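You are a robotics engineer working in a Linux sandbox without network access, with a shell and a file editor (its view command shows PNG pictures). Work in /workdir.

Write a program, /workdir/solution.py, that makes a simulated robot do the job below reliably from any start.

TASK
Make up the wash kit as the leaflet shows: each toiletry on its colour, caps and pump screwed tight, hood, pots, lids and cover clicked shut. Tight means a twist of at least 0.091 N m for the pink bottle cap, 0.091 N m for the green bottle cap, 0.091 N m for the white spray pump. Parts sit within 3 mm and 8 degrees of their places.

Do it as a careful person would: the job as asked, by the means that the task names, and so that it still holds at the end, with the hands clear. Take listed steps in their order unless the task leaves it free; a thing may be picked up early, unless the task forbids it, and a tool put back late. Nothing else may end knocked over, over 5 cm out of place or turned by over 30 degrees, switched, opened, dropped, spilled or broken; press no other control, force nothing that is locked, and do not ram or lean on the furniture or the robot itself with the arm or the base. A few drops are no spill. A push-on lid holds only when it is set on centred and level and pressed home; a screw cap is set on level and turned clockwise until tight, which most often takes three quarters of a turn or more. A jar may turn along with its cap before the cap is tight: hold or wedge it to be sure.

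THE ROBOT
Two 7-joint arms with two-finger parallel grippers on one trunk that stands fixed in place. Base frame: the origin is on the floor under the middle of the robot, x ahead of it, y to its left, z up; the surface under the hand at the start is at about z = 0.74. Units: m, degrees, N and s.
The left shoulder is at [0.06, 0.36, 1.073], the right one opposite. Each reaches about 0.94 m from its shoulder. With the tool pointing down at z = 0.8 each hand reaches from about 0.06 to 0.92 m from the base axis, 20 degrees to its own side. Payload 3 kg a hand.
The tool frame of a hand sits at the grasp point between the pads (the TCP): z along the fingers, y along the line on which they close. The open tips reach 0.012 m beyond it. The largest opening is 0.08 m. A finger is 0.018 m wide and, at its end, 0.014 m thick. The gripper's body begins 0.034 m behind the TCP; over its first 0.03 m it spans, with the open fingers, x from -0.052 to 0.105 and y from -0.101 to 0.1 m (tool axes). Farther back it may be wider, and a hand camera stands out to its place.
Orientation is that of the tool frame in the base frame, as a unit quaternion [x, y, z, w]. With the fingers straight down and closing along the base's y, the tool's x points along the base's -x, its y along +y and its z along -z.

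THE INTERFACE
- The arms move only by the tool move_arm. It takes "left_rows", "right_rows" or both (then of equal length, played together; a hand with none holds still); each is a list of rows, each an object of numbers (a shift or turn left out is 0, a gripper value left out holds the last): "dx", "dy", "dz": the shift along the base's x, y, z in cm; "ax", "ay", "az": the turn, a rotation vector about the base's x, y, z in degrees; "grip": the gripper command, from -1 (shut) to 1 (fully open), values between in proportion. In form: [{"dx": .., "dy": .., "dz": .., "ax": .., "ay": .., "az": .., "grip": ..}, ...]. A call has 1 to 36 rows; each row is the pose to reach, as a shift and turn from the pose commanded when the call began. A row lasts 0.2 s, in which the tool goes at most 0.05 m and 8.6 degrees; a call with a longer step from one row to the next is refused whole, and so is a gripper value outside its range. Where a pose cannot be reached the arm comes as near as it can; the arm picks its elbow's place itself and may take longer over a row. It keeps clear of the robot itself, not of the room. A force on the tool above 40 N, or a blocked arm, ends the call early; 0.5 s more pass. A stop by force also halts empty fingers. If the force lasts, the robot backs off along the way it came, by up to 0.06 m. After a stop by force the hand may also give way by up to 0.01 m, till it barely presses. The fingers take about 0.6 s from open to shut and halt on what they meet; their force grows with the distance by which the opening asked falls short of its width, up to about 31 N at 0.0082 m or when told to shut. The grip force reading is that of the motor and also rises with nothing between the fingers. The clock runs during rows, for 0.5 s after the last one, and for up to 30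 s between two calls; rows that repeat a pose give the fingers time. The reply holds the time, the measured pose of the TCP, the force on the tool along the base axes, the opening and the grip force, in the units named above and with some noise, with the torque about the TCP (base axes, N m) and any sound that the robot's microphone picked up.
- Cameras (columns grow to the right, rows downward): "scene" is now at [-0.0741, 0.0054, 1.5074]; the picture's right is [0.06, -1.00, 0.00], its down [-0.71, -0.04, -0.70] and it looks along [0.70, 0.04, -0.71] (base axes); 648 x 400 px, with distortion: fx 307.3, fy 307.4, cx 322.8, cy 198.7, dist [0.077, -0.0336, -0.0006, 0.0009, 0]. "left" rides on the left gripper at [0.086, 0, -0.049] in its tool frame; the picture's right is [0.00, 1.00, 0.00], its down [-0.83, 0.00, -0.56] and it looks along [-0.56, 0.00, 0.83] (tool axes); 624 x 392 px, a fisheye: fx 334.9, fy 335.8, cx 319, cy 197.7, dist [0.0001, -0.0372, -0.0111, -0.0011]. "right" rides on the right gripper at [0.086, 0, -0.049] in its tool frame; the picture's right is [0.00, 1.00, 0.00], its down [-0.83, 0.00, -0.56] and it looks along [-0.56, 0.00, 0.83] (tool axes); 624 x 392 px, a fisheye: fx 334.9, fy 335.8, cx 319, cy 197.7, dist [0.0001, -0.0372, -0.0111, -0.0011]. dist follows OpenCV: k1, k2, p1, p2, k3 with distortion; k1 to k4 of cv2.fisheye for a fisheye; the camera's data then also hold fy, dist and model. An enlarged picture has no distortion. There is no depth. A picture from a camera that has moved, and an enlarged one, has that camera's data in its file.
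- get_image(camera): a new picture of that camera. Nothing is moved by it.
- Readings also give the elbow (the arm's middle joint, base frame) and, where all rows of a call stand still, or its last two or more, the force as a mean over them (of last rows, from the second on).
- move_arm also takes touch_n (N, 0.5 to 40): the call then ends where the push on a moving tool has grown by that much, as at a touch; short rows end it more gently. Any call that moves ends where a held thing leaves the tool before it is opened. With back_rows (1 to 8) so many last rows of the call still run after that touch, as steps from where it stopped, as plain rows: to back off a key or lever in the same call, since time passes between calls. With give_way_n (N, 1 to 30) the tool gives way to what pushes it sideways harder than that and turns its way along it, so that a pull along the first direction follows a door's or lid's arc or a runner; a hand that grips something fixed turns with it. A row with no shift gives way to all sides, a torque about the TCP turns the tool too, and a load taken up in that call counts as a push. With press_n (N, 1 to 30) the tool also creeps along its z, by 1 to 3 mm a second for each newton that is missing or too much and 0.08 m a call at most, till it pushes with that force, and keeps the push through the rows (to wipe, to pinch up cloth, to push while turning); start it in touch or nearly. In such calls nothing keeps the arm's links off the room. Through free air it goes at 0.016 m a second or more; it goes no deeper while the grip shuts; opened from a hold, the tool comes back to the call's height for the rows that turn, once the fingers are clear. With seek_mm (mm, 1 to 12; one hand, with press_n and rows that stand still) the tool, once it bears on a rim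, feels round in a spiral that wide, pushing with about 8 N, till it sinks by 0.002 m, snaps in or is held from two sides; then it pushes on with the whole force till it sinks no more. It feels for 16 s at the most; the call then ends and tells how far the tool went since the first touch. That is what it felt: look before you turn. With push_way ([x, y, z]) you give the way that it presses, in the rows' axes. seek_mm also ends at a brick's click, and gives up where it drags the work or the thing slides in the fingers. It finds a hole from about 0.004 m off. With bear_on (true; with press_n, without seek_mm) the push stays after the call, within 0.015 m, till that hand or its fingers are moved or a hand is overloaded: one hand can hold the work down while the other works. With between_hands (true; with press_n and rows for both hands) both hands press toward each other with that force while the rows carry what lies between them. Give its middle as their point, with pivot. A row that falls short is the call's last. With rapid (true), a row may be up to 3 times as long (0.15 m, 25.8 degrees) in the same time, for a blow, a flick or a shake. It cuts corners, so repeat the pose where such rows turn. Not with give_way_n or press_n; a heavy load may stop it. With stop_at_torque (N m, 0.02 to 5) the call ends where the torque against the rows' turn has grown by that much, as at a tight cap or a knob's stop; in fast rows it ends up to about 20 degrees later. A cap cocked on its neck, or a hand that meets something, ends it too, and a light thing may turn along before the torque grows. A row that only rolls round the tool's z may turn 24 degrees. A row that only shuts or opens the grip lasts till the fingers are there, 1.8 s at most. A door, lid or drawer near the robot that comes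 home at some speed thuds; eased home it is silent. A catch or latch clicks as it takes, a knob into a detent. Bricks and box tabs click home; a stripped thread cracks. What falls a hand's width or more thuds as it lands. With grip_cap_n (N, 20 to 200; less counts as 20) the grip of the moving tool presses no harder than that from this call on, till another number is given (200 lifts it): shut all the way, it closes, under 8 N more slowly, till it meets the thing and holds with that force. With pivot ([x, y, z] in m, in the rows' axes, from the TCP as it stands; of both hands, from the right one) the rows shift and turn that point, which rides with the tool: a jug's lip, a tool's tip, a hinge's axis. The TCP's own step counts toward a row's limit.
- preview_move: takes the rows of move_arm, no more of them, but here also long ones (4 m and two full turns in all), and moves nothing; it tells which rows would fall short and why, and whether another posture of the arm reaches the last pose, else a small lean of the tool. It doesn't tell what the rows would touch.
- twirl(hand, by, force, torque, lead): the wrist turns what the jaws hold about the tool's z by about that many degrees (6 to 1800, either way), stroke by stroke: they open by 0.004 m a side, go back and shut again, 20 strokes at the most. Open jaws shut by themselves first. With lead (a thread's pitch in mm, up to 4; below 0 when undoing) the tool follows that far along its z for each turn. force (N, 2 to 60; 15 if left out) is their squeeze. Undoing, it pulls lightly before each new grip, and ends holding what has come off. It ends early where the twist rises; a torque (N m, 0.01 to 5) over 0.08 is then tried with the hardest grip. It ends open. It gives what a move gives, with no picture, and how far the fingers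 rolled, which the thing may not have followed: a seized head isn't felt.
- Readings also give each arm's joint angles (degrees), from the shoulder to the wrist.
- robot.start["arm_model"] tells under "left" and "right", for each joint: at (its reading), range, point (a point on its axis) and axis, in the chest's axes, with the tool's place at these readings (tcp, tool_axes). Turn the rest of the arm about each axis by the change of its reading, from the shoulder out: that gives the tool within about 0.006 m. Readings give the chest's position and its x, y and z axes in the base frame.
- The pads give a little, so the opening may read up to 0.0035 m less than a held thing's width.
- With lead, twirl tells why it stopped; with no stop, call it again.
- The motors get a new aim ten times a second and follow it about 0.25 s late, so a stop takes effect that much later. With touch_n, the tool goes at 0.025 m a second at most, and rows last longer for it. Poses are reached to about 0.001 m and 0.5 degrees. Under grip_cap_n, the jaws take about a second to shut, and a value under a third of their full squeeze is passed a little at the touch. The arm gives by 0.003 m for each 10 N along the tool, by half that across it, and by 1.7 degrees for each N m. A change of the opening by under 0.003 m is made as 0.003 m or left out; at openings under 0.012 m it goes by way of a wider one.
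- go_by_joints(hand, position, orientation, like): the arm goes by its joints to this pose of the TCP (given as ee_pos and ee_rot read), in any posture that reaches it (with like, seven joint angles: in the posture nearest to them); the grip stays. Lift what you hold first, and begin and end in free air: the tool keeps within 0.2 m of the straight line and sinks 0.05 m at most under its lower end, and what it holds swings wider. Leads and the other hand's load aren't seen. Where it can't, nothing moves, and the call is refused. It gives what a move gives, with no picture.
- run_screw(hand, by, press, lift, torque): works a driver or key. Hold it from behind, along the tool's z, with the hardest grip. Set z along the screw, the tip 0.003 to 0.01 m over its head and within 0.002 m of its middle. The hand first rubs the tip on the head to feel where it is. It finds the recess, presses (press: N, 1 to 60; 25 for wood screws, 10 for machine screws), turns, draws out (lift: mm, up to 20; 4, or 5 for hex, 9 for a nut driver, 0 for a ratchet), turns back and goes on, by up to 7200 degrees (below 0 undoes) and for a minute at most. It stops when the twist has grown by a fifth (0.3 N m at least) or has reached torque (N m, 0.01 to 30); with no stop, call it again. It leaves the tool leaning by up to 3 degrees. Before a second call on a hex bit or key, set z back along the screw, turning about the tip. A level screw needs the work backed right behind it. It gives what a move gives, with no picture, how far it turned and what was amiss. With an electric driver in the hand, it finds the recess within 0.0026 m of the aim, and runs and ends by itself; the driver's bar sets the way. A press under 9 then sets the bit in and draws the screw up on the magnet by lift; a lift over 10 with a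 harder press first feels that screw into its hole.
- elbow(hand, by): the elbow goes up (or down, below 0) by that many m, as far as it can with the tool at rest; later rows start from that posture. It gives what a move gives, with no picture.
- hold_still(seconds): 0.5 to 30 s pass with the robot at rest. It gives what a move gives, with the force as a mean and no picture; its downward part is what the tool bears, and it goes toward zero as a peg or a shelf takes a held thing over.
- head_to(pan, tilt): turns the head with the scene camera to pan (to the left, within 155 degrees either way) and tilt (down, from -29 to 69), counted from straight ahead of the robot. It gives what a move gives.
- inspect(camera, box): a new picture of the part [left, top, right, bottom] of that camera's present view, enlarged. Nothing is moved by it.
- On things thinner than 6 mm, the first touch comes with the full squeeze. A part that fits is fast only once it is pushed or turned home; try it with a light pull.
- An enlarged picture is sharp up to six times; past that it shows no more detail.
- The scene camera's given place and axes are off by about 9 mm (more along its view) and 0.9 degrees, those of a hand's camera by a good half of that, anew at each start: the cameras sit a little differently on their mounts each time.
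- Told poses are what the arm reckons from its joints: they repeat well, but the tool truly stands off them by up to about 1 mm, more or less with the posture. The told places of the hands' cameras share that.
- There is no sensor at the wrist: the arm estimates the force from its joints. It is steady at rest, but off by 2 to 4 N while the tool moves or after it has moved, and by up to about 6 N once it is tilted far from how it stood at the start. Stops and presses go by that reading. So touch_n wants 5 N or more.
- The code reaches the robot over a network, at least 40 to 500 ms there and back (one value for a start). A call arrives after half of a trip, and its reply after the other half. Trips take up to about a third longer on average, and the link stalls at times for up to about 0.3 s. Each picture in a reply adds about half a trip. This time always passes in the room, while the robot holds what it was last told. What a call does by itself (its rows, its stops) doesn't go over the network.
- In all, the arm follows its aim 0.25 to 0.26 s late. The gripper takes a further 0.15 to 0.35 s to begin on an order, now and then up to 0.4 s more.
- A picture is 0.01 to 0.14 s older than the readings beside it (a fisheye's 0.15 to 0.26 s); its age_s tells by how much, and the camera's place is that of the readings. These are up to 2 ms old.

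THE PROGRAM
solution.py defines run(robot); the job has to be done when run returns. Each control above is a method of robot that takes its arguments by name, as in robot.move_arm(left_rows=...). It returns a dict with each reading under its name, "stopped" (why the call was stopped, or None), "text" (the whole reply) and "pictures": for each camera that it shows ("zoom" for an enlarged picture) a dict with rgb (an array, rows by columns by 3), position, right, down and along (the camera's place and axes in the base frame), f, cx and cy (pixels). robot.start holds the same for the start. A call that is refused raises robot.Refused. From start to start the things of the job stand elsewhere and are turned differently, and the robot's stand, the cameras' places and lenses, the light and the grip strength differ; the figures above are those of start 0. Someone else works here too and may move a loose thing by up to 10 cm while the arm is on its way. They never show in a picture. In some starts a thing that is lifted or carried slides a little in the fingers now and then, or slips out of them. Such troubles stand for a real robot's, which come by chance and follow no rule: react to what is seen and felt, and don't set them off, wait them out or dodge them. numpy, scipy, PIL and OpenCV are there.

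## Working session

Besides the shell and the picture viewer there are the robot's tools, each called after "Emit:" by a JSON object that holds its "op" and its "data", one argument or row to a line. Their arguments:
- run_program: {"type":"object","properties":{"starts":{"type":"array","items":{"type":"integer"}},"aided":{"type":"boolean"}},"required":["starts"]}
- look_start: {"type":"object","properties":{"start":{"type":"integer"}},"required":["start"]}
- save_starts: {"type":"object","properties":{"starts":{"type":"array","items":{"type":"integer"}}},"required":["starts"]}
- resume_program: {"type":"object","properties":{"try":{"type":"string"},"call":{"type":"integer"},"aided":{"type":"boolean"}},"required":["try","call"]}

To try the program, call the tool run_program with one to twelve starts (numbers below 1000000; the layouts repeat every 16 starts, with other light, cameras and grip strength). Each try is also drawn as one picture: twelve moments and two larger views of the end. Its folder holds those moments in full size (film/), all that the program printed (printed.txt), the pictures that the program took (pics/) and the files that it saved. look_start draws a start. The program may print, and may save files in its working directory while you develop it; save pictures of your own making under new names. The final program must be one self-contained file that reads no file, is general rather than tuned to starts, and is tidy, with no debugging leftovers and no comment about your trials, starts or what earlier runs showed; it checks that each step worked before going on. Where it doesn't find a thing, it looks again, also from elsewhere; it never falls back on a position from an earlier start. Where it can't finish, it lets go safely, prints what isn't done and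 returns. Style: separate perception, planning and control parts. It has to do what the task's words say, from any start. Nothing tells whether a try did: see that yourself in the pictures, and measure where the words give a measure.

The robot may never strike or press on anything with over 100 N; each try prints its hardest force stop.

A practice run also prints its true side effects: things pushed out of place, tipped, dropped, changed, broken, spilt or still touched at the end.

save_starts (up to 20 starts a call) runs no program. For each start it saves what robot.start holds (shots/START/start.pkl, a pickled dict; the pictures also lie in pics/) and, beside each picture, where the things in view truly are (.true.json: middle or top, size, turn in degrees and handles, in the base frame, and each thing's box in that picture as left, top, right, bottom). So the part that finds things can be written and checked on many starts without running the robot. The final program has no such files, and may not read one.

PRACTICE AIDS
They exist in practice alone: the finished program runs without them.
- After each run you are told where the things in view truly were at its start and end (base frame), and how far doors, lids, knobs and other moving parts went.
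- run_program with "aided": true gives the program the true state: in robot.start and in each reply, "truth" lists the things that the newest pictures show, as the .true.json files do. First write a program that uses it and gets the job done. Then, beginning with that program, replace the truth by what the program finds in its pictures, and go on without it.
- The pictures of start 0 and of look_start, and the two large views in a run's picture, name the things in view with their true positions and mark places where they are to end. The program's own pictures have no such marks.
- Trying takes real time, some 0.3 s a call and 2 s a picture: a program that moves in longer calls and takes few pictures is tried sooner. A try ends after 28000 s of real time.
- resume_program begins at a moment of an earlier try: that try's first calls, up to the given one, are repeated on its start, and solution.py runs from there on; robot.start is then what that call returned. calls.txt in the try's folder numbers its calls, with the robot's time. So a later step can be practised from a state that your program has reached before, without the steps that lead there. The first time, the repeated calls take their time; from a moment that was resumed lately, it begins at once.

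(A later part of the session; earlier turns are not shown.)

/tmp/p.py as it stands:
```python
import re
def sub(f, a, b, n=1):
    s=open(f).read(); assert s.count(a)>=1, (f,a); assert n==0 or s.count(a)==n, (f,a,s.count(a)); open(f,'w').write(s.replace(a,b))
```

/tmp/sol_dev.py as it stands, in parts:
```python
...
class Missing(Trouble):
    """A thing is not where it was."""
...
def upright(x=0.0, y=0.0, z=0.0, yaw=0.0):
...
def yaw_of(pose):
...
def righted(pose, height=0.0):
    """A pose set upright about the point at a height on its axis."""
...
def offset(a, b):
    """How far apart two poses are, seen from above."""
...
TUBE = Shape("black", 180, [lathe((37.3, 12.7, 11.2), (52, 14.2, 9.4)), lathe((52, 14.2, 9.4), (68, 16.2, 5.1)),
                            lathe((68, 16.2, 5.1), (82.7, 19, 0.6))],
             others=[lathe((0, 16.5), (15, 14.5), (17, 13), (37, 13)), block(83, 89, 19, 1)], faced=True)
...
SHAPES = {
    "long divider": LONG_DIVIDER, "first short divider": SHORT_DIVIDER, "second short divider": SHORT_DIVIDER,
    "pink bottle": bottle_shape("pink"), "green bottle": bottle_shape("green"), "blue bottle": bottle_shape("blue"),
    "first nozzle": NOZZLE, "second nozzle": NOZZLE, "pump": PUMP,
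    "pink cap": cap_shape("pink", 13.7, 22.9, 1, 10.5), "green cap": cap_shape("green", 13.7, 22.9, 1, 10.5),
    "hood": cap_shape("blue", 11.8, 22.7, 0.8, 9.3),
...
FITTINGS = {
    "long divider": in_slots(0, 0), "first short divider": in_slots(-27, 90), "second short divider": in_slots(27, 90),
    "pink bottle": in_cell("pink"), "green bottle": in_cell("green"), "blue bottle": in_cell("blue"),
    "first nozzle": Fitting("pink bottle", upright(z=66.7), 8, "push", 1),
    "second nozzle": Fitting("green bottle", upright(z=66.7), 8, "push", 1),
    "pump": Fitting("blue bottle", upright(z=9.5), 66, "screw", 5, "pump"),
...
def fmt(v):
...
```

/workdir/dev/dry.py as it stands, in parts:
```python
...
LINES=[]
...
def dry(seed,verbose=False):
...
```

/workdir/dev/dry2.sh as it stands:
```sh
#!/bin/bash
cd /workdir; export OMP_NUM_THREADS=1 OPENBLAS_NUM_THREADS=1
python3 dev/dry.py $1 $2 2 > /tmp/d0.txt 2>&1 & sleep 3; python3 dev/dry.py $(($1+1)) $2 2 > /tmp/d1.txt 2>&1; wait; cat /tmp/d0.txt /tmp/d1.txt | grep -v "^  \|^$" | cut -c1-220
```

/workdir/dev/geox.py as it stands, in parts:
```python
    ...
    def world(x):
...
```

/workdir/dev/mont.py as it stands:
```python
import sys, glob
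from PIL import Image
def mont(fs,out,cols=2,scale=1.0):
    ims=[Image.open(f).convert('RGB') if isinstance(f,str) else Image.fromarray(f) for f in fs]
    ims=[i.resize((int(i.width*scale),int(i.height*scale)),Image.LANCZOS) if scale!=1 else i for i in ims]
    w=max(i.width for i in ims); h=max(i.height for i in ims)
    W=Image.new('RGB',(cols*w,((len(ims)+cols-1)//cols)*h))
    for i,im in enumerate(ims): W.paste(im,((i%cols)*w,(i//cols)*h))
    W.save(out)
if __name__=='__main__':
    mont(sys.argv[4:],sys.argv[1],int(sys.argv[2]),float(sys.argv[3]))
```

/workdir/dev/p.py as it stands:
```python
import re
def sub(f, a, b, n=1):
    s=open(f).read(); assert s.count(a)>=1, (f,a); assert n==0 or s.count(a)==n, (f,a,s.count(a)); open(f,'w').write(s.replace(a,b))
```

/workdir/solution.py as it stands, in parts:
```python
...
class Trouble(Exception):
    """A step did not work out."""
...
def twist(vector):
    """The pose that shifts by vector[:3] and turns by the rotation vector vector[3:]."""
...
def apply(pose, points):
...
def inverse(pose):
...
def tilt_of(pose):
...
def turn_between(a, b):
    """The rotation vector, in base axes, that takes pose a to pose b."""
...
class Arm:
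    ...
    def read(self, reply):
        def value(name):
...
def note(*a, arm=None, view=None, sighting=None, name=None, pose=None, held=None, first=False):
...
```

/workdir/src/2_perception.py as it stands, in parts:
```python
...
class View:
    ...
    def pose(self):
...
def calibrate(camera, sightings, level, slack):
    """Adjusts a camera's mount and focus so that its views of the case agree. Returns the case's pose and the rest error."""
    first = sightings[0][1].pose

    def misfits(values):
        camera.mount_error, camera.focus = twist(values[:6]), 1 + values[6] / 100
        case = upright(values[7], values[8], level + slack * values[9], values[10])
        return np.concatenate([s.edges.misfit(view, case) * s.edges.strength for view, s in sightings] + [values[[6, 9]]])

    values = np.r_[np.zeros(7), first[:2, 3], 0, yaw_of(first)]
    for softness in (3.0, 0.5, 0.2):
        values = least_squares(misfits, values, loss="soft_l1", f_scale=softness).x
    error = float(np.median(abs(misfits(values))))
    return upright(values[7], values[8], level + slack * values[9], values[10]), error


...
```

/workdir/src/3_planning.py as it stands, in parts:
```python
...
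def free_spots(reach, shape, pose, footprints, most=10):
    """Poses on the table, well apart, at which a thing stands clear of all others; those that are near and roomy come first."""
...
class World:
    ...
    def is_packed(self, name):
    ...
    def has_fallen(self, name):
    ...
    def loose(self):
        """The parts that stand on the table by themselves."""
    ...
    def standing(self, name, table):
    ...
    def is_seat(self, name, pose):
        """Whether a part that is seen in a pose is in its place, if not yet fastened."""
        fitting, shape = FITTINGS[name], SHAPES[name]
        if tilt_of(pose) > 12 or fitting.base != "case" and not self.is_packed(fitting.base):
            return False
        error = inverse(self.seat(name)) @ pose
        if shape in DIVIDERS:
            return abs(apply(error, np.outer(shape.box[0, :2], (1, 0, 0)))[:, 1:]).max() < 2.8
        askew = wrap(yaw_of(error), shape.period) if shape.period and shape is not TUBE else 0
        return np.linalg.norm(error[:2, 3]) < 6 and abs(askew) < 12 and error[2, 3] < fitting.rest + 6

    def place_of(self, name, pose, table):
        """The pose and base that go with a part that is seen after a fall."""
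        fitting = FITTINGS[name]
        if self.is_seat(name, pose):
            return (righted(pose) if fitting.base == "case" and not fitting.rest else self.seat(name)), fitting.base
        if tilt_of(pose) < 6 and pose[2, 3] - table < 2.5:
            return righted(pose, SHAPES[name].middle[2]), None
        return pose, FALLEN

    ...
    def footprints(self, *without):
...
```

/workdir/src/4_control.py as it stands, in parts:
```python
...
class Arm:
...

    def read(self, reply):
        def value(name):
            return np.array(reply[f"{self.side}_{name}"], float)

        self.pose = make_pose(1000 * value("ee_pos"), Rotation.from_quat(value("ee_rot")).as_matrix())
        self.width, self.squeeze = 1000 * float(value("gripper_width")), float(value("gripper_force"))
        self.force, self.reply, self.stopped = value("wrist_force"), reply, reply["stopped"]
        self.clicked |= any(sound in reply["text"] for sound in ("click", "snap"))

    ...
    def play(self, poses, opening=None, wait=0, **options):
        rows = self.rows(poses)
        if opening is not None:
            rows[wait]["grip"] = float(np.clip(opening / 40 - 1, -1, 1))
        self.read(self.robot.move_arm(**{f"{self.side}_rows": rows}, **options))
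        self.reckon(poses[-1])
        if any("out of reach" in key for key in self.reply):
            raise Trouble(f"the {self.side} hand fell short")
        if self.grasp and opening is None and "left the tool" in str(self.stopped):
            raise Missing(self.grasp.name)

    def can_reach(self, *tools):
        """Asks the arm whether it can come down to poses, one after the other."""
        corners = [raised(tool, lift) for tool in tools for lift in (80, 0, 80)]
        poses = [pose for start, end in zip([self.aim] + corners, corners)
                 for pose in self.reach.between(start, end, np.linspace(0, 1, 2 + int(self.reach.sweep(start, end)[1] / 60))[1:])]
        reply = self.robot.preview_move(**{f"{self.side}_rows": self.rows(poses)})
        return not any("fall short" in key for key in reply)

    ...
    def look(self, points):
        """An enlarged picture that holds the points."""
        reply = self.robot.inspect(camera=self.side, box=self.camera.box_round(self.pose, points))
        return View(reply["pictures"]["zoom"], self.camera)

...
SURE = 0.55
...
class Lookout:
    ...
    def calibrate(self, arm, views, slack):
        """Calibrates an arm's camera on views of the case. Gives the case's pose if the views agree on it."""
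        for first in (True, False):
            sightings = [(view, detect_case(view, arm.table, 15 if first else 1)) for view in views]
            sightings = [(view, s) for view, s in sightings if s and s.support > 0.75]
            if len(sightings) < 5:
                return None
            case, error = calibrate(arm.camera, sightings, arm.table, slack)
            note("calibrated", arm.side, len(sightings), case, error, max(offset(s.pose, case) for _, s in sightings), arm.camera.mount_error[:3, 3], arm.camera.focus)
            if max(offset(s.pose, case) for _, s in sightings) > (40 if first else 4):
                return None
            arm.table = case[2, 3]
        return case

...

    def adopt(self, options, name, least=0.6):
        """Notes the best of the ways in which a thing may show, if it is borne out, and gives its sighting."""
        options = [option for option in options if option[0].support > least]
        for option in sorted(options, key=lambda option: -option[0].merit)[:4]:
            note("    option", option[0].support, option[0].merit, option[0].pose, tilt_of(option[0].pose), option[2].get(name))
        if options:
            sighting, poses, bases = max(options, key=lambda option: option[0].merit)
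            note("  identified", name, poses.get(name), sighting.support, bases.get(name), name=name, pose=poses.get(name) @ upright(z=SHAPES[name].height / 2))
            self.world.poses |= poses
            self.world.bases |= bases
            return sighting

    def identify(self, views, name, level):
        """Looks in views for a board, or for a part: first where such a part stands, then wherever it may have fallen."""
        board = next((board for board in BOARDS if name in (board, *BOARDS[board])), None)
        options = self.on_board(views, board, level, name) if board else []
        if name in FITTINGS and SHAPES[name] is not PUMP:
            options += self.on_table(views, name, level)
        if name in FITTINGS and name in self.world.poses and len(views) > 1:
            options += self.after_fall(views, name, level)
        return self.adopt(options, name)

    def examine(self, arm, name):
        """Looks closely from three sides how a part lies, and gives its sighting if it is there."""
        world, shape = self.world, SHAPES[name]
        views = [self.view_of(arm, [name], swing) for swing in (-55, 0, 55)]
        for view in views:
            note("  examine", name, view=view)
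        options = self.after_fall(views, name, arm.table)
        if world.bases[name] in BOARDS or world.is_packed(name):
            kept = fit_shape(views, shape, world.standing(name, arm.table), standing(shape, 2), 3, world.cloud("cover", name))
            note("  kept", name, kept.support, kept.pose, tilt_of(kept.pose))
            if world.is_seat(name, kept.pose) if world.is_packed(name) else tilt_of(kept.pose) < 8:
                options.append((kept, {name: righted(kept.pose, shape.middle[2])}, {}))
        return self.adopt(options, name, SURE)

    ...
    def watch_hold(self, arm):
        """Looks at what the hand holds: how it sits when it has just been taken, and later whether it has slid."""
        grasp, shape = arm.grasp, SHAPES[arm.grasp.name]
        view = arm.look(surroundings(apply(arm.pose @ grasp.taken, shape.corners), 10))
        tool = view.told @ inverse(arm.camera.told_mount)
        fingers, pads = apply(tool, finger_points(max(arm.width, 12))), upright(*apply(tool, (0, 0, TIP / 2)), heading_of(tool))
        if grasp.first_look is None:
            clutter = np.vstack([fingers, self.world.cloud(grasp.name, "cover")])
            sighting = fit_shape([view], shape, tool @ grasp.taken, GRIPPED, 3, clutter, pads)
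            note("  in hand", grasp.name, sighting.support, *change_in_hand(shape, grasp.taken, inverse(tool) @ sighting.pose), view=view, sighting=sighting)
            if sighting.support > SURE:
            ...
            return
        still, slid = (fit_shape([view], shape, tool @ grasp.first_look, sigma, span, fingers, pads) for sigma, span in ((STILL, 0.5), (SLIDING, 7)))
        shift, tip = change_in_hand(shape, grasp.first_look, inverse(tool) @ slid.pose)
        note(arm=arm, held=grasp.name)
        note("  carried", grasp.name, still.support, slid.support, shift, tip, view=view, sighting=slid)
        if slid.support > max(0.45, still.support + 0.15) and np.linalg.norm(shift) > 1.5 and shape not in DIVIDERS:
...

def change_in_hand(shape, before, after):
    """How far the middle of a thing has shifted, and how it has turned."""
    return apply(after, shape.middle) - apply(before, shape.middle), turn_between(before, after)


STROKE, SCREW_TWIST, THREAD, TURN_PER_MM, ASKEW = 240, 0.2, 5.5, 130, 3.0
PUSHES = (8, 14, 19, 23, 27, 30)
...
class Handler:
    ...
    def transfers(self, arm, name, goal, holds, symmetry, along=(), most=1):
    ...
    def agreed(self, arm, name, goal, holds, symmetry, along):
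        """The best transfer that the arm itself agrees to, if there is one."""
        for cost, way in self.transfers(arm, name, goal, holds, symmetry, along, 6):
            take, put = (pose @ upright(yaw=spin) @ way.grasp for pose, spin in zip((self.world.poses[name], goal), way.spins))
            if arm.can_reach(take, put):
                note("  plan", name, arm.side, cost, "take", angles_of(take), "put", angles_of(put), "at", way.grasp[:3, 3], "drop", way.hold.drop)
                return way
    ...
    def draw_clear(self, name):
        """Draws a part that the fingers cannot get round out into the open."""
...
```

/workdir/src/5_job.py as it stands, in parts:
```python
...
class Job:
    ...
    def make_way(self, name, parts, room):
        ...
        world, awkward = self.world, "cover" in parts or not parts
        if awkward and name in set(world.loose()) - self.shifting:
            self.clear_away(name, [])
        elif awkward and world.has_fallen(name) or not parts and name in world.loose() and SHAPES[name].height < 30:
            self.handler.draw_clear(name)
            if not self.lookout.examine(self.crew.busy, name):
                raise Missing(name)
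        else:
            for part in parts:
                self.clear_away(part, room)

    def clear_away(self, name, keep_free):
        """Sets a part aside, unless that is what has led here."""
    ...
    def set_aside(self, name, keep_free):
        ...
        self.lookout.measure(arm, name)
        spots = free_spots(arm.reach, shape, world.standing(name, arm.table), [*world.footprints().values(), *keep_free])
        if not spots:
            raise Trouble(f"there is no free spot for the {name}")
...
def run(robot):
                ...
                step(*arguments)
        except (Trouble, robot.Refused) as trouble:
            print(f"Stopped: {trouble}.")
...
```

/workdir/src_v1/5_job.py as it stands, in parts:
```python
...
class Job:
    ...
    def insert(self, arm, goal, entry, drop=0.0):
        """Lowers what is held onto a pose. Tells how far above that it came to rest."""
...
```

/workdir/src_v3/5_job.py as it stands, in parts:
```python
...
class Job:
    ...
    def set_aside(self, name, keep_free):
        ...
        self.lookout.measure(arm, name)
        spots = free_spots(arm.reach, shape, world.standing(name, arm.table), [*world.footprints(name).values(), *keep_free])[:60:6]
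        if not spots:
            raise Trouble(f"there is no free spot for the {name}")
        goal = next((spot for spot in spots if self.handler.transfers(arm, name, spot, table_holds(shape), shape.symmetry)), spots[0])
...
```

```bash
cd /workdir; python3 - <<'E'
import sys; sys.path.insert(0,'dev')
from p import sub
sub('src/3_planning.py',"""            return righted(pose, SHAPES[name].middle[2]), None
""","""            return righted(pose, shape.middle[2]) @ upright(yaw=180 * (shape is TUBE and yaw_of(pose) > 0)), None
""")
sub('src/3_planning.py',"""        fitting = FITTINGS[name]
        if self.is_seat(name, pose):""","""        fitting, shape = FITTINGS[name], SHAPES[name]
        if self.is_seat(name, pose):""")
E
export OMP_NUM_THREADS=1 OPENBLAS_NUM_THREADS=1
(timeout 500 python3 dev/dryfall.py 5 > /tmp/d0.txt 2>&1 &  sleep 3; timeout 500 python3 dev/dryfall.py 2 > /tmp/d1.txt 2>&1; wait); head -1 /tmp/d0.txt | cut -c1-400; head -1 /tmp/d1.txt | cut -c1-400; grep -c . /tmp/d0.txt /tmp/d1.txt
```

```text
5 ok 203s moved ['pink bottle', 'pink bottle', 'green cap', 'green cap'] ['TROUBLE the pink bottle is not where it was', 'TROUBLE the green cap is not where it was', 'TROUBLE the long divider is not where it was', 'TROUBLE the first short divider is not where it was', 'TROUBLE the second short divider is not where it was', 'TROUBLE the green bottle is not where it was']
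2 ok 242s moved ['pink bottle', 'pink bottle', 'green cap', 'green cap'] ['TROUBLE the long divider is not where it was', 'B long divider', 'TROUBLE the pink bottle is not where it was', 'TROUBLE the first short divider is not where it was', 'TROUBLE the second short divider is not where it was', 'TROUBLE the green bottle is not where it was']
/tmp/d0.txt:72
/tmp/d1.txt:85
```

```bash
cd /workdir; timeout 570 dev/dry2.sh 0 14
```

```text
0 ok 52s moved [] []
2 ok 53s moved [] []
4 ok 56s moved ['orange pot'] []
6 ok 62s moved ['soap lid'] ['B soap lid']
8 FAIL [('soap lid', 'pot lid')] Trouble('there is no free spot for the cover') 132s moved ['pink bottle', 'green bottle'] ['B soap lid', 'B soap lid', 'TROUBLE there is no free spot for the cover', 'TROUBLE there is no 
10 ok 55s moved ['pink bottle'] []
12 ok 58s moved ['soap lid'] ['B soap lid']
1 ok 50s moved ['blue bottle'] []
3 ok 53s moved ['cover'] ['B cover']
5 ok 59s moved ['pink bottle', 'green cap'] []
7 ok 52s moved ['green bottle'] []
9 ok 51s moved [] []
11 ok 54s moved ['blue bottle'] ['B second short divider']
13 ok 53s moved ['green bottle'] ['B second short divider']
```

```bash
cd /workdir; export OMP_NUM_THREADS=1 OPENBLAS_NUM_THREADS=1; cat > /tmp/t8.py <<'E'
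import sys; sys.path.insert(0,'/workdir/dev')
from dry import *
job=dry(8)
print('\n'.join(l[:170] for l in LINES if l[0]!=' ')[:3000])
w=job.world
for n in w.poses: 
    if not w.is_packed(n): print(n,fmt(w.poses[n]))
pickle.dump((w.poses,w.bases,w.scenery),open('/tmp/w8.pkl','wb'))
E
timeout 500 python3 /tmp/t8.py | cut -c1-200
```

```text
8 FAIL [('soap lid', 'pot lid')] Trouble('there is no free spot for the cover') 140s moved ['pink bottle', 'green bottle'] ['B soap lid', 'B soap lid', 'TROUBLE there is no free spot for the cover', '
arrange: case (697.7 3.1 740.0 y-103.1) -> (650.0 0.0 740.0 y-83.0) rack pull 85.00
set aside pink bottle (576.3 60.6 740.0 y-90.0) (550.0 130.0 740.0 y-90.0)
set aside green bottle (742.4 203.1 740.0 y-90.0) (750.0 430.0 740.0 y-90.0)
TROUBLE there is no way to take the soap lid
TROUBLE there is no way to take the soap lid
TROUBLE there is no free spot for the cover
TROUBLE there is no free spot for the cover
TROUBLE there is no free spot for the cover
TROUBLE there is no free spot for the cover
TROUBLE there is no free spot for the cover
TROUBLE there is no way to take the soap lid
TROUBLE there is no free spot for the cover
TROUBLE there is no free spot for the cover
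TROUBLE there is no free spot for the cover
TROUBLE there is no free spot for the cover
TROUBLE there is no free spot for the cover
TROUBLE there is no free spot for the cover
TROUBLE there is no way to take the soap lid
TROUBLE there is no way to take the soap lid
TROUBLE there is no free spot for the cover
TROUBLE there is no free spot for the cover
TROUBLE there is no free spot for the cover
TROUBLE there is no free spot for the cover
TROUBLE there is no free spot for the cover
TROUBLE there is no way to take the soap lid
TROUBLE there is no free spot for the cover
TROUBLE there is no free spot for the cover
TROUBLE there is no free spot for the cover
TROUBLE there is no free spot for the cover
TROUBLE there is no free spot for the cover
TROUBLE there is no free spot for the cover
TROUBLE there is no way to take the soap lid
TROUBLE there is no way to take the soap lid
TROUBLE there is no free spot for the cover
TROUBLE there is no free spot for the cover
TROUBLE there is no free spot for the cover
TROUBLE there is no free spot for the cover
TROUBLE there is no free spot for the cover
TROUBLE there is no way to take the soap lid
TROUBLE there is no free spot for the cover
TROUBLE there is no free spot for the cover
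TROUBLE there is no free spot for the cover
TROUBLE there is no free spot for the cover
TROUBLE there is no free spot for the cover
TROUBLE there is no free spot for the cover
TROUBLE there is no way to take the soap lid
TROUBLE there is no way to take the soap lid
TROUBLE there is no free spot for the cover
TROUBLE there is no free spot for the cover
TROUBLE there is no free spot for the cover
TROUBLE there is no free spot for the cover
TROUBLE there is no free spot for the cover
TROUBLE there is no way to take the soap lid
TROUBLE there is no free spot for the cover
TROUBLE there is no free spot for the cover
TROUBLE there is no free spot for the cover
TROUBLE there is no free spot for the cover
TROUBLE there is no free spot for the cover
TROUBLE there is no free spot for the cover
TROUBLE there is no way to take the soap lid
TROUBLE there is no way to take the soap lid
TROUBLE there is no free spot for the cover
TROUBLE there is no free spot for the cover
TROUBLE there is no free spot for the cover
TROUBLE there is no free spot for the cover
TROUBLE there is no fr
soap lid (839.8 -166.3 740.0 y-116.5)
stand (673.7 -304.2 740.0 y-92.5)
rack (861.8 157.9 740.0 y-89.0)
cover (819.7 -326.5 740.0 y-104.6)
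case (650.0 0.0 740.0 y-83.0)
```

```bash
cd /workdir; python3 - <<'E'
import sys; sys.path.insert(0,'dev')
from p import sub
sub('src/5_job.py',"""        spots = free_spots(arm.reach, shape, world.standing(name, arm.table), [*world.footprints().values(), *keep_free])
""","""        spots = free_spots(arm.reach, shape, world.standing(name, arm.table), [*world.footprints(name).values(), *keep_free])
        spots = [spot for spot in spots if offset(spot, world.poses[name]) > 20]
""")
sub('src/5_job.py',"""        if awkward and name in set(world.loose()) - self.shifting:
            self.clear_away(name, [])
        elif awkward and world.has_fallen(name) or not parts and name in world.loose() and SHAPES[name].height < 30:
            self.handler.draw_clear(name)
            if not self.lookout.examine(self.crew.busy, name):
                raise Missing(name)
        else:
            for part in parts:
                self.clear_away(part, room)
""","""        low = world.has_fallen(name) or name in world.loose() and SHAPES[name].height < 30
        if awkward and name in set(world.loose()) - self.shifting:
            return self.clear_away(name, [])
        if parts and not (awkward and world.has_fallen(name)):
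            try:
                for part in parts:
                    self.clear_away(part, room)
                return
            except Trouble:
                if self.crew.busy.grasp or not low:
                    raise
        if low:
            self.handler.draw_clear(name)
            if not self.lookout.examine(self.crew.busy, name):
                raise Missing(name)
""")
E
export OMP_NUM_THREADS=1 OPENBLAS_NUM_THREADS=1; (timeout 500 python3 /tmp/t8.py | uniq | cut -c1-200 | head -20 ) & sleep 3; timeout 500 python3 dev/dry.py 14 20 | cut -c1-200; wait
```

```text
8 ok 76s moved ['pink bottle', 'green bottle', 'cover', 'soap lid'] ['B soap lid', 'B soap lid']
arrange: case (697.7 3.1 740.0 y-103.1) -> (650.0 0.0 740.0 y-83.0) rack pull 85.00
set aside pink bottle (576.3 60.6 740.0 y-90.0) (550.0 130.0 740.0 y-90.0)
set aside green bottle (742.4 203.1 740.0 y-90.0) (750.0 430.0 740.0 y-90.0)
TROUBLE there is no way to take the soap lid
set aside cover (819.7 -326.5 740.0 y-104.6) (780.0 -370.0 740.0 y-104.6)
set aside soap lid (839.8 -166.3 740.0 y-116.5) (730.0 -150.0 740.0 y-116.5)
stand (673.7 -304.2 740.0 y-92.5)
rack (861.8 157.9 740.0 y-89.0)
case (650.0 0.0 740.0 y-83.0)
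14 ok 55s moved ['green bottle'] []
15 ok 59s moved [] []
16 ok 57s moved ['blue bottle'] ['B second short divider']
17 ok 63s moved ['soap lid'] ['B soap lid']
18 ok 55s moved [] []
19 ok 67s moved ['pink bottle', 'soap lid'] ['B soap lid']
```

```bash
cd /workdir; cat > dev/final.py <<'E'
"""builds the final solution.py from src/: drops the note(...) statements"""
import ast, glob, sys
text = ''.join(open(f).read() for f in sorted(glob.glob('/workdir/src/[0-9]*.py')))
def is_note(n):
    if isinstance(n, ast.Expr) and isinstance(n.value, ast.Call) and getattr(n.value.func, 'id', '') == 'note': return True
    return isinstance(n, (ast.For, ast.If)) and not n.orelse and all(map(is_note, n.body))
gone = set()
for n in ast.walk(ast.parse(text)):
    if is_note(n): gone |= set(range(n.lineno, n.end_lineno + 1))
out = ''.join(l for k, l in enumerate(text.splitlines(True), 1) if k not in gone)
assert 'note(' not in out and 'angles_of' not in out
tree = ast.parse(out)
names = [n.id for n in ast.walk(tree) if isinstance(n, ast.Name) and isinstance(n.ctx, ast.Load)] + [n.attr for n in ast.walk(tree) if isinstance(n, ast.Attribute) and isinstance(n.ctx, ast.Load)]
for f in ast.walk(tree):
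    if isinstance(f, (ast.FunctionDef, ast.ClassDef)) and f.name not in names and not f.name.startswith('__') and f.name != 'run': print('unused def', f.name)
    if isinstance(f, ast.FunctionDef):
        loads = {n.id for n in ast.walk(f) if isinstance(n, ast.Name) and isinstance(n.ctx, ast.Load)}
        for v in {n.id for n in ast.walk(f) if isinstance(n, ast.Name) and isinstance(n.ctx, ast.Store)} | {a.arg for a in f.args.args}:
            if v not in loads and v not in ('_', 'self'): print('unused', f.name, v)
for n in tree.body:
    if isinstance(n, ast.Assign):
        for v in ast.walk(n):
            if isinstance(v, ast.Name) and isinstance(v.ctx, ast.Store) and v.id not in names and v.id != '_': print('unused global', v.id)
for a in {n.attr for n in ast.walk(tree) if isinstance(n, ast.Attribute) and isinstance(n.ctx, ast.Store)} - set(names): print('unused attr', a)
open(sys.argv[1] if len(sys.argv) > 1 else '/workdir/solution.py', 'w').write(out)
print(len(out.splitlines()), 'lines; longest', max(map(len, out.splitlines())))
E
python3 dev/final.py /tmp/final.py
```

```text
unused calibrate error
unused adopt name
unused watch_hold tip
unused agreed cost
2441 lines; longest 149
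```

```bash
cd /workdir; python3 - <<'E'
import sys; sys.path.insert(0,'dev')
from p import sub
f='src/2_perception.py'
sub(f,"Returns the case's pose and the rest error.","Returns the case's pose.")
sub(f,"""    error = float(np.median(abs(misfits(values))))
    return upright(values[7], values[8], level + slack * values[9], values[10]), error
""","""    return adopt(values)
""")
sub(f,"""    def misfits(values):
        camera.mount_error, camera.focus = twist(values[:6]), 1 + values[6] / 100
        case = upright(values[7], values[8], level + slack * values[9], values[10])
        return np""","""    def adopt(values):
        camera.mount_error, camera.focus = twist(values[:6]), 1 + values[6] / 100
        return upright(values[7], values[8], level + slack * values[9], values[10])

    def misfits(values):
        case = adopt(values)
        return np""")
f='src/4_control.py'
sub(f,"case, error = calibrate(","case = calibrate(")
sub(f,"len(sightings), case, error, max","len(sightings), case, max")
sub(f,"def adopt(self, options, name, least=0.6):","def adopt(self, options, least=0.6):")
sub(f,"tilt_of(option[0].pose), option[2].get(name))","tilt_of(option[0].pose), list(option[2].values())[:1])")
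sub(f,"""note("  identified", name, poses.get(name), sighting.support, bases.get(name), name=name, pose=poses.get(name) @ upright(z=SHAPES[name].height / 2))""",
 """note("  identified", name := next(iter(poses)), poses[name], sighting.support, bases.get(name), name=name, pose=poses[name] @ upright(z=SHAPES[name].height / 2))""")
sub(f,"return self.adopt(options, name)","return self.adopt(options)")
sub(f,"return self.adopt(options, name, SURE)","return self.adopt(options, SURE)")
sub(f,"*change_in_hand(shape, grasp.taken, inverse(tool) @ sighting.pose)","apply(inverse(tool) @ sighting.pose, shape.middle) - apply(grasp.taken, shape.middle), turn_between(tool @ grasp.taken, sighting.pose)")
sub(f,"shift, tip = change_in_hand(shape, grasp.first_look, inverse(tool) @ slid.pose)","shift = apply(slid.pose, shape.middle) - apply(tool @ grasp.first_look, shape.middle)")
sub(f,"slid.support, shift, tip, view","slid.support, shift, turn_between(tool @ grasp.first_look, slid.pose), view")
sub(f,'''def change_in_hand(shape, before, after):
    """How far the middle of a thing has shifted, and how it has turned."""
    return apply(after, shape.middle) - apply(before, shape.middle), turn_between(before, after)


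''','')
sub(f,"for cost, way in self.transfers(arm, name, goal, holds, symmetry, along, 6):","for _, way in self.transfers(arm, name, goal, holds, symmetry, along, 6):")
sub(f,'note("  plan", name, arm.side, cost,','note("  plan", name, arm.side, _,')
sub(f,"""    def read(self, reply):
""","""    def ask(self, control, **arguments):
        try:
            return getattr(self.robot, control)(**arguments)
        except self.robot.Refused as refusal:
            raise Trouble(f"the robot refused: {refusal}") from refusal

    def read(self, reply):
""")
sub(f,'self.read(self.robot.move_arm(**{f"{self.side}_rows": rows}, **options))','self.read(self.ask("move_arm", **{f"{self.side}_rows": rows}, **options))')
sub(f,'self.robot.preview_move(**{','self.ask("preview_move", **{')
sub(f,'self.robot.inspect(camera=','self.ask("inspect", camera=')
sub('src/5_job.py',"except (Trouble, robot.Refused) as trouble:","except Exception as trouble:")
E
python3 dev/final.py /tmp/final.py
./mk.sh 99 "" dev/drops2.py; echo "SEED=0;FAR=.85;DROPPING={n:(.45 if 'divider' in n else .2 if 'bottle' in n or 'nozzle' in n else .6) for n in FITTINGS if n!='cover'}" >> solution.py; cp -r src src_v4
```

```text
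2444 lines; longest 149
```

Emit:
{"op": "run_program", "data": {
  "starts": [64,65,66,67,68],
  "aided": true
}}

```text
start 64: the program ran to its end; ended at 2344 s after 1210 calls; force stops 0; side effects: none; picture: runs/045_start64/film.png
truly, at the start (base frame, m): grey wash case middle [0.72, -0.003, 0.752], turned -55.0 degrees; long divider middle [0.888, 0.297, 0.757], turned -117.0 degrees; short divider middle [0.853, 0.316, 0.757], turned -117.0 degrees; short divider middle [0.817, 0.334, 0.757], turned -117.0 degrees; pink travel bottle middle [0.567, 0.065, 0.777], turned -73.0 degrees; white bottle nozzle middle [0.681, -0.214, 0.756], turned -85.0 degrees; green travel bottle middle [0.789, 0.15, 0.777], turned -55.0 degrees; white bottle nozzle middle [0.686, -0.272, 0.756], turned -85.0 degrees; blue spray bottle middle [0.665, 0.259, 0.777], turned -74.0 degrees; orange cream pot middle [0.679, 0.166, 0.753], turned -98.0 degrees; yellow soap holder middle [0.592, 0.154, 0.748], turned -71.0 degrees; small soap cake middle [0.564, 0.346, 0.75], turned -91.0 degrees; small black tube middle [0.552, 0.409, 0.784], turned -63.0 degrees; pink bottle cap middle [0.62, -0.215, 0.752], turned -86.0 degrees; green bottle cap middle [0.627, -0.144, 0.752], turned -59.0 degrees; white spray pump middle [0.693, -0.35, 0.795], turned -85.0 degrees
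truly, at the end (base frame, m): grey wash case middle [0.673, 0.002, 0.752], turned -90.0 degrees; long divider middle [0.673, 0.002, 0.753], turned -90.0 degrees; short divider middle [0.917, 0.277, 0.75], turned -111.0 degrees; short divider middle [0.673, -0.025, 0.753], turned 180.0 degrees; pink travel bottle middle [0.7, 0.056, 0.781], turned -91.0 degrees; white bottle nozzle middle [0.7, 0.056, 0.819], turned -89.0 degrees; green travel bottle middle [0.701, 0.002, 0.781], turned -91.0 degrees; white bottle nozzle middle [0.701, 0.002, 0.819], turned -108.0 degrees; blue spray bottle middle [0.7, -0.052, 0.781], turned -89.0 degrees; orange cream pot middle [0.646, 0.056, 0.757], turned -159.0 degrees; yellow soap holder middle [0.646, 0.003, 0.752], turned -92.0 degrees; small soap cake middle [0.646, 0.005, 0.758], turned -93.0 degrees; small black tube middle [0.646, -0.052, 0.788], turned -90.0 degrees; pink bottle cap middle [0.7, 0.056, 0.819], turned -89.0 degrees; green bottle cap middle [0.701, 0.002, 0.819], turned 99.0 degrees; white spray pump middle [0.7, -0.052, 0.796], turned 158.0 degrees
long divider:53; second short divider:38; LOST ['first short divider'] un_path>.Trouble: the fingers did not close on the first short divider; blue bottle:92; pump:140; green cap:95; hood:38; soap holder:34; orange pot:16; soap:32 []

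start 65: the program ran to its end; ended at 1759 s after 948 calls; force stops 0; side effects: none; picture: runs/045_start65/film.png
truly, at the start (base frame, m): grey wash case middle [0.697, -0.019, 0.752], turned -86.0 degrees; long divider middle [0.896, 0.296, 0.757], turned -93.0 degrees; short divider middle [0.856, 0.298, 0.757], turned -93.0 degrees; short divider middle [0.816, 0.3, 0.757], turned -93.0 degrees; pink travel bottle middle [0.802, 0.049, 0.777], turned -90.0 degrees; white bottle nozzle middle [0.677, -0.212, 0.756], turned -84.0 degrees; green travel bottle middle [0.831, 0.147, 0.777], turned -74.0 degrees; white bottle nozzle middle [0.684, -0.269, 0.756], turned -84.0 degrees; blue spray bottle middle [0.726, 0.236, 0.777], turned -83.0 degrees; orange cream pot middle [0.636, 0.144, 0.753], turned -81.0 degrees; yellow soap holder middle [0.558, 0.181, 0.748], turned -90.0 degrees; small soap cake middle [0.67, 0.232, 0.75], turned -96.0 degrees; small black tube middle [0.715, 0.45, 0.784], turned -74.0 degrees; pink bottle cap middle [0.585, -0.107, 0.752], turned -128.0 degrees; green bottle cap middle [0.566, -0.177, 0.752], turned -75.0 degrees; white spray pump middle [0.692, -0.347, 0.795], turned -84.0 degrees
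truly, at the end (base frame, m): grey wash case middle [0.673, 0.002, 0.752], turned -90.0 degrees; long divider middle [0.674, 0.002, 0.753], turned -90.0 degrees; short divider middle [0.674, 0.028, 0.753], turned 180.0 degrees; short divider middle [0.673, -0.025, 0.753], turned -1.0 degrees; pink travel bottle middle [0.7, 0.055, 0.781], turned -91.0 degrees; white bottle nozzle middle [0.7, 0.055, 0.819], turned -75.0 degrees; green travel bottle middle [0.7, 0.002, 0.781], turned -93.0 degrees; white bottle nozzle middle [0.7, 0.002, 0.819], turned -21.0 degrees; blue spray bottle middle [0.699, -0.052, 0.781], turned -91.0 degrees; orange cream pot middle [0.646, 0.055, 0.757], turned -82.0 degrees; yellow soap holder middle [0.645, 0.002, 0.752], turned -91.0 degrees; small soap cake middle [0.645, 0.001, 0.758], turned 0.0 degrees; small black tube middle [0.646, -0.052, 0.788], turned -90.0 degrees; pink bottle cap middle [0.7, 0.055, 0.819], turned -119.0 degrees; green bottle cap middle [0.7, 0.002, 0.819], turned -94.0 degrees; white spray pump middle [0.746, -0.253, 0.753], turned -5.0 degrees
first short divider:97; green bottle:35; LOST ['pump'] <run_path>.Blocked: there is no way to take the pump; pink cap:75; green cap:78; soap holder:33; orange pot:16; purple pot:58; soap lid:28 []

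start 66: the program ran to its end; ended at 2214 s after 940 calls; force stops 0; side effects: none; picture: runs/045_start66/film.png
truly, at the start (base frame, m): grey wash case middle [0.689, 0.006, 0.752], turned -99.0 degrees; long divider middle [0.852, 0.287, 0.757], turned -94.0 degrees; short divider middle [0.812, 0.29, 0.757], turned -94.0 degrees; short divider middle [0.772, 0.293, 0.757], turned -94.0 degrees; pink travel bottle middle [0.728, 0.141, 0.777], turned -83.0 degrees; white bottle nozzle middle [0.722, -0.203, 0.756], turned -105.0 degrees; green travel bottle middle [0.676, 0.212, 0.777], turned -51.0 degrees; white bottle nozzle middle [0.707, -0.259, 0.756], turned -105.0 degrees; blue spray bottle middle [0.679, 0.327, 0.777], turned -93.0 degrees; orange cream pot middle [0.573, 0.167, 0.753], turned -96.0 degrees; yellow soap holder middle [0.573, 0.247, 0.748], turned -81.0 degrees; small soap cake middle [0.601, 0.347, 0.75], turned -92.0 degrees; small black tube middle [0.603, 0.417, 0.784], turned -91.0 degrees; pink bottle cap middle [0.553, -0.208, 0.752], turned -61.0 degrees; green bottle cap middle [0.611, -0.168, 0.752], turned -57.0 degrees; white spray pump middle [0.686, -0.335, 0.795], turned -105.0 degrees
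truly, at the end (base frame, m): grey wash case middle [0.673, 0.001, 0.752], turned -91.0 degrees; long divider middle [0.672, 0.001, 0.753], turned -91.0 degrees; short divider middle [0.672, 0.028, 0.753], turned 0.0 degrees; short divider middle [0.672, -0.026, 0.753], turned -1.0 degrees; pink travel bottle middle [0.701, 0.055, 0.781], turned -91.0 degrees; white bottle nozzle middle [0.701, 0.055, 0.819], turned -109.0 degrees; green travel bottle middle [0.699, 0.001, 0.781], turned -89.0 degrees; white bottle nozzle middle [0.699, 0.001, 0.819], turned -102.0 degrees; blue spray bottle middle [0.699, -0.052, 0.781], turned -88.0 degrees; orange cream pot middle [0.646, 0.056, 0.757], turned -98.0 degrees; yellow soap holder middle [0.645, 0.003, 0.752], turned -91.0 degrees; small soap cake middle [0.644, 0.005, 0.758], turned -90.0 degrees; small black tube middle [0.644, -0.053, 0.788], turned -90.0 degrees; pink bottle cap middle [0.701, 0.055, 0.819], turned -40.0 degrees; green bottle cap middle [0.699, 0.001, 0.819], turned 32.0 degrees; white spray pump middle [0.699, -0.052, 0.796], turned -103.0 degrees
second short divider:44; green bottle:16; pink cap:75; green cap:83; hood:82; orange pot:16; tube:32; soap:36; LOST ['soap lid'] <run_path>.Trouble: there is no way to get at the soap lid []

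start 67: the program ran to its end; ended at 2780 s after 1135 calls; force stops 0; side effects: none; picture: runs/045_start67/film.png
truly, at the start (base frame, m): grey wash case middle [0.706, -0.019, 0.752], turned -95.0 degrees; long divider middle [0.852, 0.275, 0.757], turned -85.0 degrees; short divider middle [0.812, 0.271, 0.757], turned -85.0 degrees; short divider middle [0.772, 0.267, 0.757], turned -85.0 degrees; pink travel bottle middle [0.825, 0.11, 0.777], turned -104.0 degrees; white bottle nozzle middle [0.711, -0.228, 0.756], turned -99.0 degrees; green travel bottle middle [0.702, 0.155, 0.777], turned -119.0 degrees; white bottle nozzle middle [0.702, -0.286, 0.756], turned -99.0 degrees; blue spray bottle middle [0.684, 0.319, 0.777], turned -84.0 degrees; orange cream pot middle [0.579, 0.126, 0.753], turned -107.0 degrees; yellow soap holder middle [0.693, 0.244, 0.748], turned -106.0 degrees; small soap cake middle [0.601, 0.325, 0.75], turned -108.0 degrees; small black tube middle [0.571, 0.391, 0.784], turned -86.0 degrees; pink bottle cap middle [0.704, -0.159, 0.752], turned -87.0 degrees; green bottle cap middle [0.634, -0.142, 0.752], turned -81.0 degrees; white spray pump middle [0.69, -0.363, 0.795], turned -99.0 degrees
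truly, at the end (base frame, m): grey wash case middle [0.672, 0.002, 0.752], turned -90.0 degrees; long divider middle [0.673, 0.002, 0.753], turned -90.0 degrees; short divider middle [0.672, 0.029, 0.753], turned 0.0 degrees; short divider middle [0.672, -0.025, 0.753], turned 0.0 degrees; pink travel bottle middle [0.7, 0.057, 0.781], turned -90.0 degrees; white bottle nozzle middle [0.701, 0.057, 0.819], turned -72.0 degrees; green travel bottle middle [0.7, 0.002, 0.781], turned -90.0 degrees; white bottle nozzle middle [0.701, 0.002, 0.819], turned -107.0 degrees; blue spray bottle middle [0.7, -0.052, 0.781], turned -89.0 degrees; orange cream pot middle [0.646, 0.057, 0.757], turned -123.0 degrees; yellow soap holder middle [0.644, 0.001, 0.752], turned -175.0 degrees; small soap cake middle [0.644, 0.0, 0.758], turned -178.0 degrees; small black tube middle [0.646, -0.052, 0.788], turned -90.0 degrees; pink bottle cap middle [0.7, 0.057, 0.819], turned -102.0 degrees; green bottle cap middle [0.7, 0.002, 0.819], turned -84.0 degrees; white spray pump middle [0.7, -0.052, 0.796], turned -104.0 degrees
first nozzle:38; pump:94; hood:72; orange pot:34; soap:136; purple pot:96; soap lid:28; pot lid:56 []

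start 68: the program ran to its end; ended at 3218 s after 1513 calls; force stops 1, the hardest at 43 N; side effects: wk tin on the floor; picture: runs/045_start68/film.png
truly, at the start (base frame, m): grey wash case middle [0.754, 0.012, 0.752], turned -81.0 degrees; long divider middle [0.854, 0.326, 0.757], turned -98.0 degrees; short divider middle [0.814, 0.331, 0.757], turned -98.0 degrees; short divider middle [0.775, 0.337, 0.757], turned -98.0 degrees; pink travel bottle middle [0.685, 0.146, 0.777], turned -105.0 degrees; white bottle nozzle middle [0.668, -0.227, 0.756], turned -76.0 degrees; green travel bottle middle [0.791, 0.166, 0.777], turned -101.0 degrees; white bottle nozzle middle [0.682, -0.283, 0.756], turned -76.0 degrees; blue spray bottle middle [0.705, 0.263, 0.777], turned -100.0 degrees; orange cream pot middle [0.64, 0.074, 0.753], turned -87.0 degrees; yellow soap holder middle [0.602, 0.223, 0.748], turned -60.0 degrees; small soap cake middle [0.646, 0.334, 0.75], turned -89.0 degrees; small black tube middle [0.551, 0.385, 0.784], turned -71.0 degrees; pink bottle cap middle [0.556, -0.131, 0.752], turned -84.0 degrees; green bottle cap middle [0.564, -0.026, 0.752], turned -78.0 degrees; white spray pump middle [0.701, -0.358, 0.795], turned -76.0 degrees
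truly, at the end (base frame, m): grey wash case middle [0.637, 0.054, 0.752], turned -88.0 degrees; long divider middle [0.637, 0.054, 0.753], turned -88.0 degrees; short divider middle [0.636, 0.081, 0.753], turned 2.0 degrees; short divider middle [0.638, 0.027, 0.753], turned 2.0 degrees; pink travel bottle middle [0.666, 0.112, 0.781], turned -78.0 degrees; white bottle nozzle middle [0.666, 0.112, 0.819], turned -66.0 degrees; green travel bottle middle [0.663, 0.055, 0.781], turned -88.0 degrees; white bottle nozzle middle [0.663, 0.056, 0.819], turned 28.0 degrees; blue spray bottle middle [0.666, 0.001, 0.781], turned -88.0 degrees; orange cream pot middle [0.556, 0.148, 0.753], turned -51.0 degrees; yellow soap holder middle [0.321, 0.864, 0.023], turned -99.0 degrees; small soap cake middle [0.646, 0.334, 0.75], turned -89.0 degrees; small black tube middle [0.551, 0.385, 0.784], turned -71.0 degrees; pink bottle cap middle [0.598, 0.062, 0.756], turned -79.0 degrees; green bottle cap middle [0.613, 0.116, 0.758], turned -164.0 degrees; white spray pump middle [0.666, 0.001, 0.796], turned -69.0 degrees
first short divider:109; second short divider:63; green bottle:35; second nozzle:326; LOST ['pink cap', 'green cap'] <run_path>.Trouble: the fingers did not close on the pink cap; LOST ['soap holder', 'orange pot', 'tube'] <run_path>.Trouble: the soap holder does not go in []
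```

```bash
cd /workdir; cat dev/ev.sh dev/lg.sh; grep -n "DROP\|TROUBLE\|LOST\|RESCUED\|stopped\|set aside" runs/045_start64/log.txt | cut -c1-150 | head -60
```

```text
#!/bin/bash
# ev.sh RUN : the events of a run, repeats left out
grep "DROP\|RESCUED\|LOST\|TROUBLE\|identified\|passing\|righting\|laying\|drawing\|set aside\|stopped\|MOVED\|SLID" runs/$1/log.txt | awk '/DROP|TROUBLE|MOVED|SLID/{on=1} on' | sed 's/ | w.*//; s/ (left hand)//; s/; the commanded.*//' | awk '{k=$0; sub(/^#[0-9]+ /,"",k); if (k ~ /identified/) {k2=$2 $3 $4; if (k2==last) next; last=k2} else last=""; if (seen[k]++<2) print}' | cut -c1-${W:-150}
#!/bin/bash
# lg.sh RUN FROM TO : log lines between calls
awk -v a=$2 -v b=${3:-99999} '{ if ($1 ~ /^#/) n=substr($1,2)+0; if (n>=a && n<=b) print }' runs/$1/log.txt | grep -v "^  File\|^    [a-z~^ ]*[~^]\+$\|^    [a-z]\|^Traceback\|true move.*tilt [012] " | cut -c1-${W:-170}
80:DROP long divider row 5/23 at (820.7 292.4 771.5 y-116.4) gap to case 148
81:#96 TROUBLE the long divider is not where it was | w12.0 f[1.6 1.5 -0.2] 
149:RESCUED long divider
168:DROP first short divider row 5/26 at (810.5 319.5 766.9 y60.6) gap to case 198
169:#161 TROUBLE the first short divider is not where it was | w12.2 f[1.4 2.0 -0.2] 
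181:#180 TROUBLE the fingers did not close on the first short divider | w32.5 f[-2.7 -0.7 4.7] 
184:#188 TROUBLE the fingers did not close on the first short divider | w32.7 f[0.9 1.2 1.0] 
187:#196 TROUBLE the fingers did not close on the first short divider | w32.9 f[-2.8 0.1 4.8] 
190:#205 TROUBLE the fingers did not close on the first short divider | w33.1 f[-1.0 0.9 2.9] 
193:#214 TROUBLE the fingers did not close on the first short divider | w33.1 f[-1.5 1.8 3.3] 
196:#222 TROUBLE the fingers did not close on the first short divider | w33.1 f[1.4 -0.4 -0.3] 
199:#230 TROUBLE the fingers did not close on the first short divider | w33.4 f[-0.1 1.3 -1.8] 
221:DROP second short divider row 14/26 at (784.8 116.5 776.4 y-141.5) gap to case 16
222:#254 TROUBLE the second short divider is not where it was | w12.2 f[0.0 1.6 -1.6] 
263:RESCUED second short divider
266:#298 TROUBLE the fingers did not close on the first short divider | w32.9 f[2.3 1.5 2.1] 
269:#306 TROUBLE the fingers did not close on the first short divider | w33.3 f[1.1 0.4 3.3] 
272:#314 TROUBLE the fingers did not close on the first short divider | w33.1 f[-0.1 3.0 3.3] 
275:#323 TROUBLE the fingers did not close on the first short divider | w32.9 f[-0.7 0.2 3.0] 
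278:#331 TROUBLE the fingers did not close on the first short divider | w32.5 f[-1.0 1.0 2.8] 
281:#339 TROUBLE the fingers did not close on the first short divider | w33.4 f[1.9 1.2 4.7] 
284:#347 TROUBLE the fingers did not close on the first short divider | w33.1 f[0.5 1.0 3.6] 
287:#355 TROUBLE the fingers did not close on the first short divider | w33.1 f[0.3 1.9 -0.5] 
318:LOST ['first short divider']
320:#357 TROUBLE the left hand fell short | w33.1 f[0.8 1.0 -0.5] 
321:#358 TROUBLE the left hand fell short | w33.1 f[0.7 0.2 0.8] 
322:#359 TROUBLE the left hand fell short | w33.1 f[1.7 0.7 0.2] 
323:#360 TROUBLE the left hand fell short | w33.1 f[-0.2 1.6 -0.7] 
385:DROP blue bottle row 19/30 at (725.9 -16.8 832.3 y-85.9) gap to case -24
386:#420 TROUBLE the blue bottle is not where it was | w28.3 f[1.0 2.0 -1.4] 
401:#434 TROUBLE there is no way to take the blue bottle | w0.0 f[0.3 -0.9 -0.7] 
446:      stopped #480 stopped in row 11 (right hand): the held thing left the tool; the commanded pose is now the measured one
447:#480 TROUBLE the blue bottle is not where it was | w14.3 f[1.5 -0.5 1.7] 
481:RESCUED blue bottle
536:DROP pump row 19/29 at (740.6 -148.5 754.2 y31.6) gap to case 52
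537:#572 TROUBLE the pump is not where it was | w35.3 f[2.1 -1.1 0.0] 
555:#586 TROUBLE there is no way to take the pump | w32.3 f[1.2 1.3 -1.2] 
568:#599 TROUBLE there is no way to take the pump | w0.0 f[0.5 -0.7 -1.1] 
644:RESCUED pump
695:DROP green cap row 12/20 at (692.5 -44.1 853.9 y29.8) gap to case -53
696:#794 TROUBLE the green cap is not where it was | w35.5 f[2.3 -1.3 -0.7] 
761:RESCUED green cap
770:DROP hood row 8/17 at (641.1 -119.9 799.0 y-29.9) gap to case 23
771:#901 TROUBLE the hood is not where it was | w31.7 f[0.4 1.9 -0.9] 
803:RESCUED hood
815:DROP soap holder row 5/23 at (573.8 107.5 767.0 y-163.5) gap to case 17
816:#951 TROUBLE the soap holder is not where it was | w48.8 f[1.9 -0.8 -0.1] 
848:RESCUED soap holder
859:DROP orange pot row 16/24 at (645.3 54.6 838.2 y165.1) gap to case -53
860:#997 TROUBLE the orange pot is not where it was | w51.1 f[1.4 1.1 0.1] 
880:RESCUED orange pot
913:DROP soap row 11/35 at (646.6 201.7 754.3 y-63.1) gap to case 96
914:#1047 TROUBLE the soap is not where it was | w40.7 f[0.9 1.4 -0.2] 
945:RESCUED soap
```

```bash
cd /workdir; sed -n 168,182p runs/045_start64/log.txt | cut -c1-190; sed -n 318,326p runs/045_start64/log.txt | cut -c1-190; ls runs/045_start64/fit01[67]*; python3 dev/mont.py /tmp/m.png 3 0.7 runs/045_start64/fit016[89].jpg runs/045_start64/fit017[0-4].jpg 2>&1 | tail -1
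```

```text
DROP first short divider row 5/26 at (810.5 319.5 766.9 y60.6) gap to case 198
#161 TROUBLE the first short divider is not where it was | w12.2 f[1.4 2.0 -0.2] 
#164   search first short divider
#166   search first short divider
#166     option 0.78 0.78 (811.3 320.8 748.4 y61.2) 43.37 ['fallen']
#166   identified first short divider (811.3 320.8 748.4 y61.2) 0.78 fallen ERR [-3.7 -0.7] -2
#172   examine first short divider
#172   examine first short divider
#172   examine first short divider
#172     option 0.89 0.89 (811.6 323.1 751.2 y61.7) 94.82 ['fallen']
#172   identified first short divider (811.6 323.1 751.2 y61.7) 0.89 fallen ERR [-0.9 -0.2] -1
#175   passing left pinch [63.0 -1.2 4.8] [0.0 -0.0 -45.0] [23.5 11.4 9.6] taker [-10.7 10.5 46.0] [-39.7 0.0 22.9] (550.0 -70.0 740.2 y90.0)
#179   took first short divider error [-0.2 -0.0 -1.4] 0.60 j[13 67 61] m[ 709 -110   66    1] | w11.0 f[0.5 -2.2 4.0] 
#180 TROUBLE the fingers did not close on the first short divider | w32.5 f[-2.7 -0.7 4.7] 
#183   passing left pinch [63.0 -1.2 4.8] [0.0 -0.0 -45.0] [23.5 11.4 9.6] taker [-10.7 10.5 46.0] [-39.7 0.0 22.9] (550.0 -70.0 740.2 y90.0)
LOST ['first short divider']
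== step 3 done; resume ck04 at call 356; t 723 cpu 39
#357 TROUBLE the left hand fell short | w33.1 f[0.8 1.0 -0.5] 
#358 TROUBLE the left hand fell short | w33.1 f[0.7 0.2 0.8] 
#359 TROUBLE the left hand fell short | w33.1 f[1.7 0.7 0.2] 
#360 TROUBLE the left hand fell short | w33.1 f[-0.2 1.6 -0.7] 
#362   look over
#362     still case 0.87
#362     still pink bottle 0.87
runs/045_start64/fit0160.jpg
runs/045_start64/fit0164.jpg
runs/045_start64/fit0166.jpg
runs/045_start64/fit0172.jpg
FileNotFoundError: [Errno 2] No such file or directory: 'runs/045_start64/fit016[89].jpg'
```

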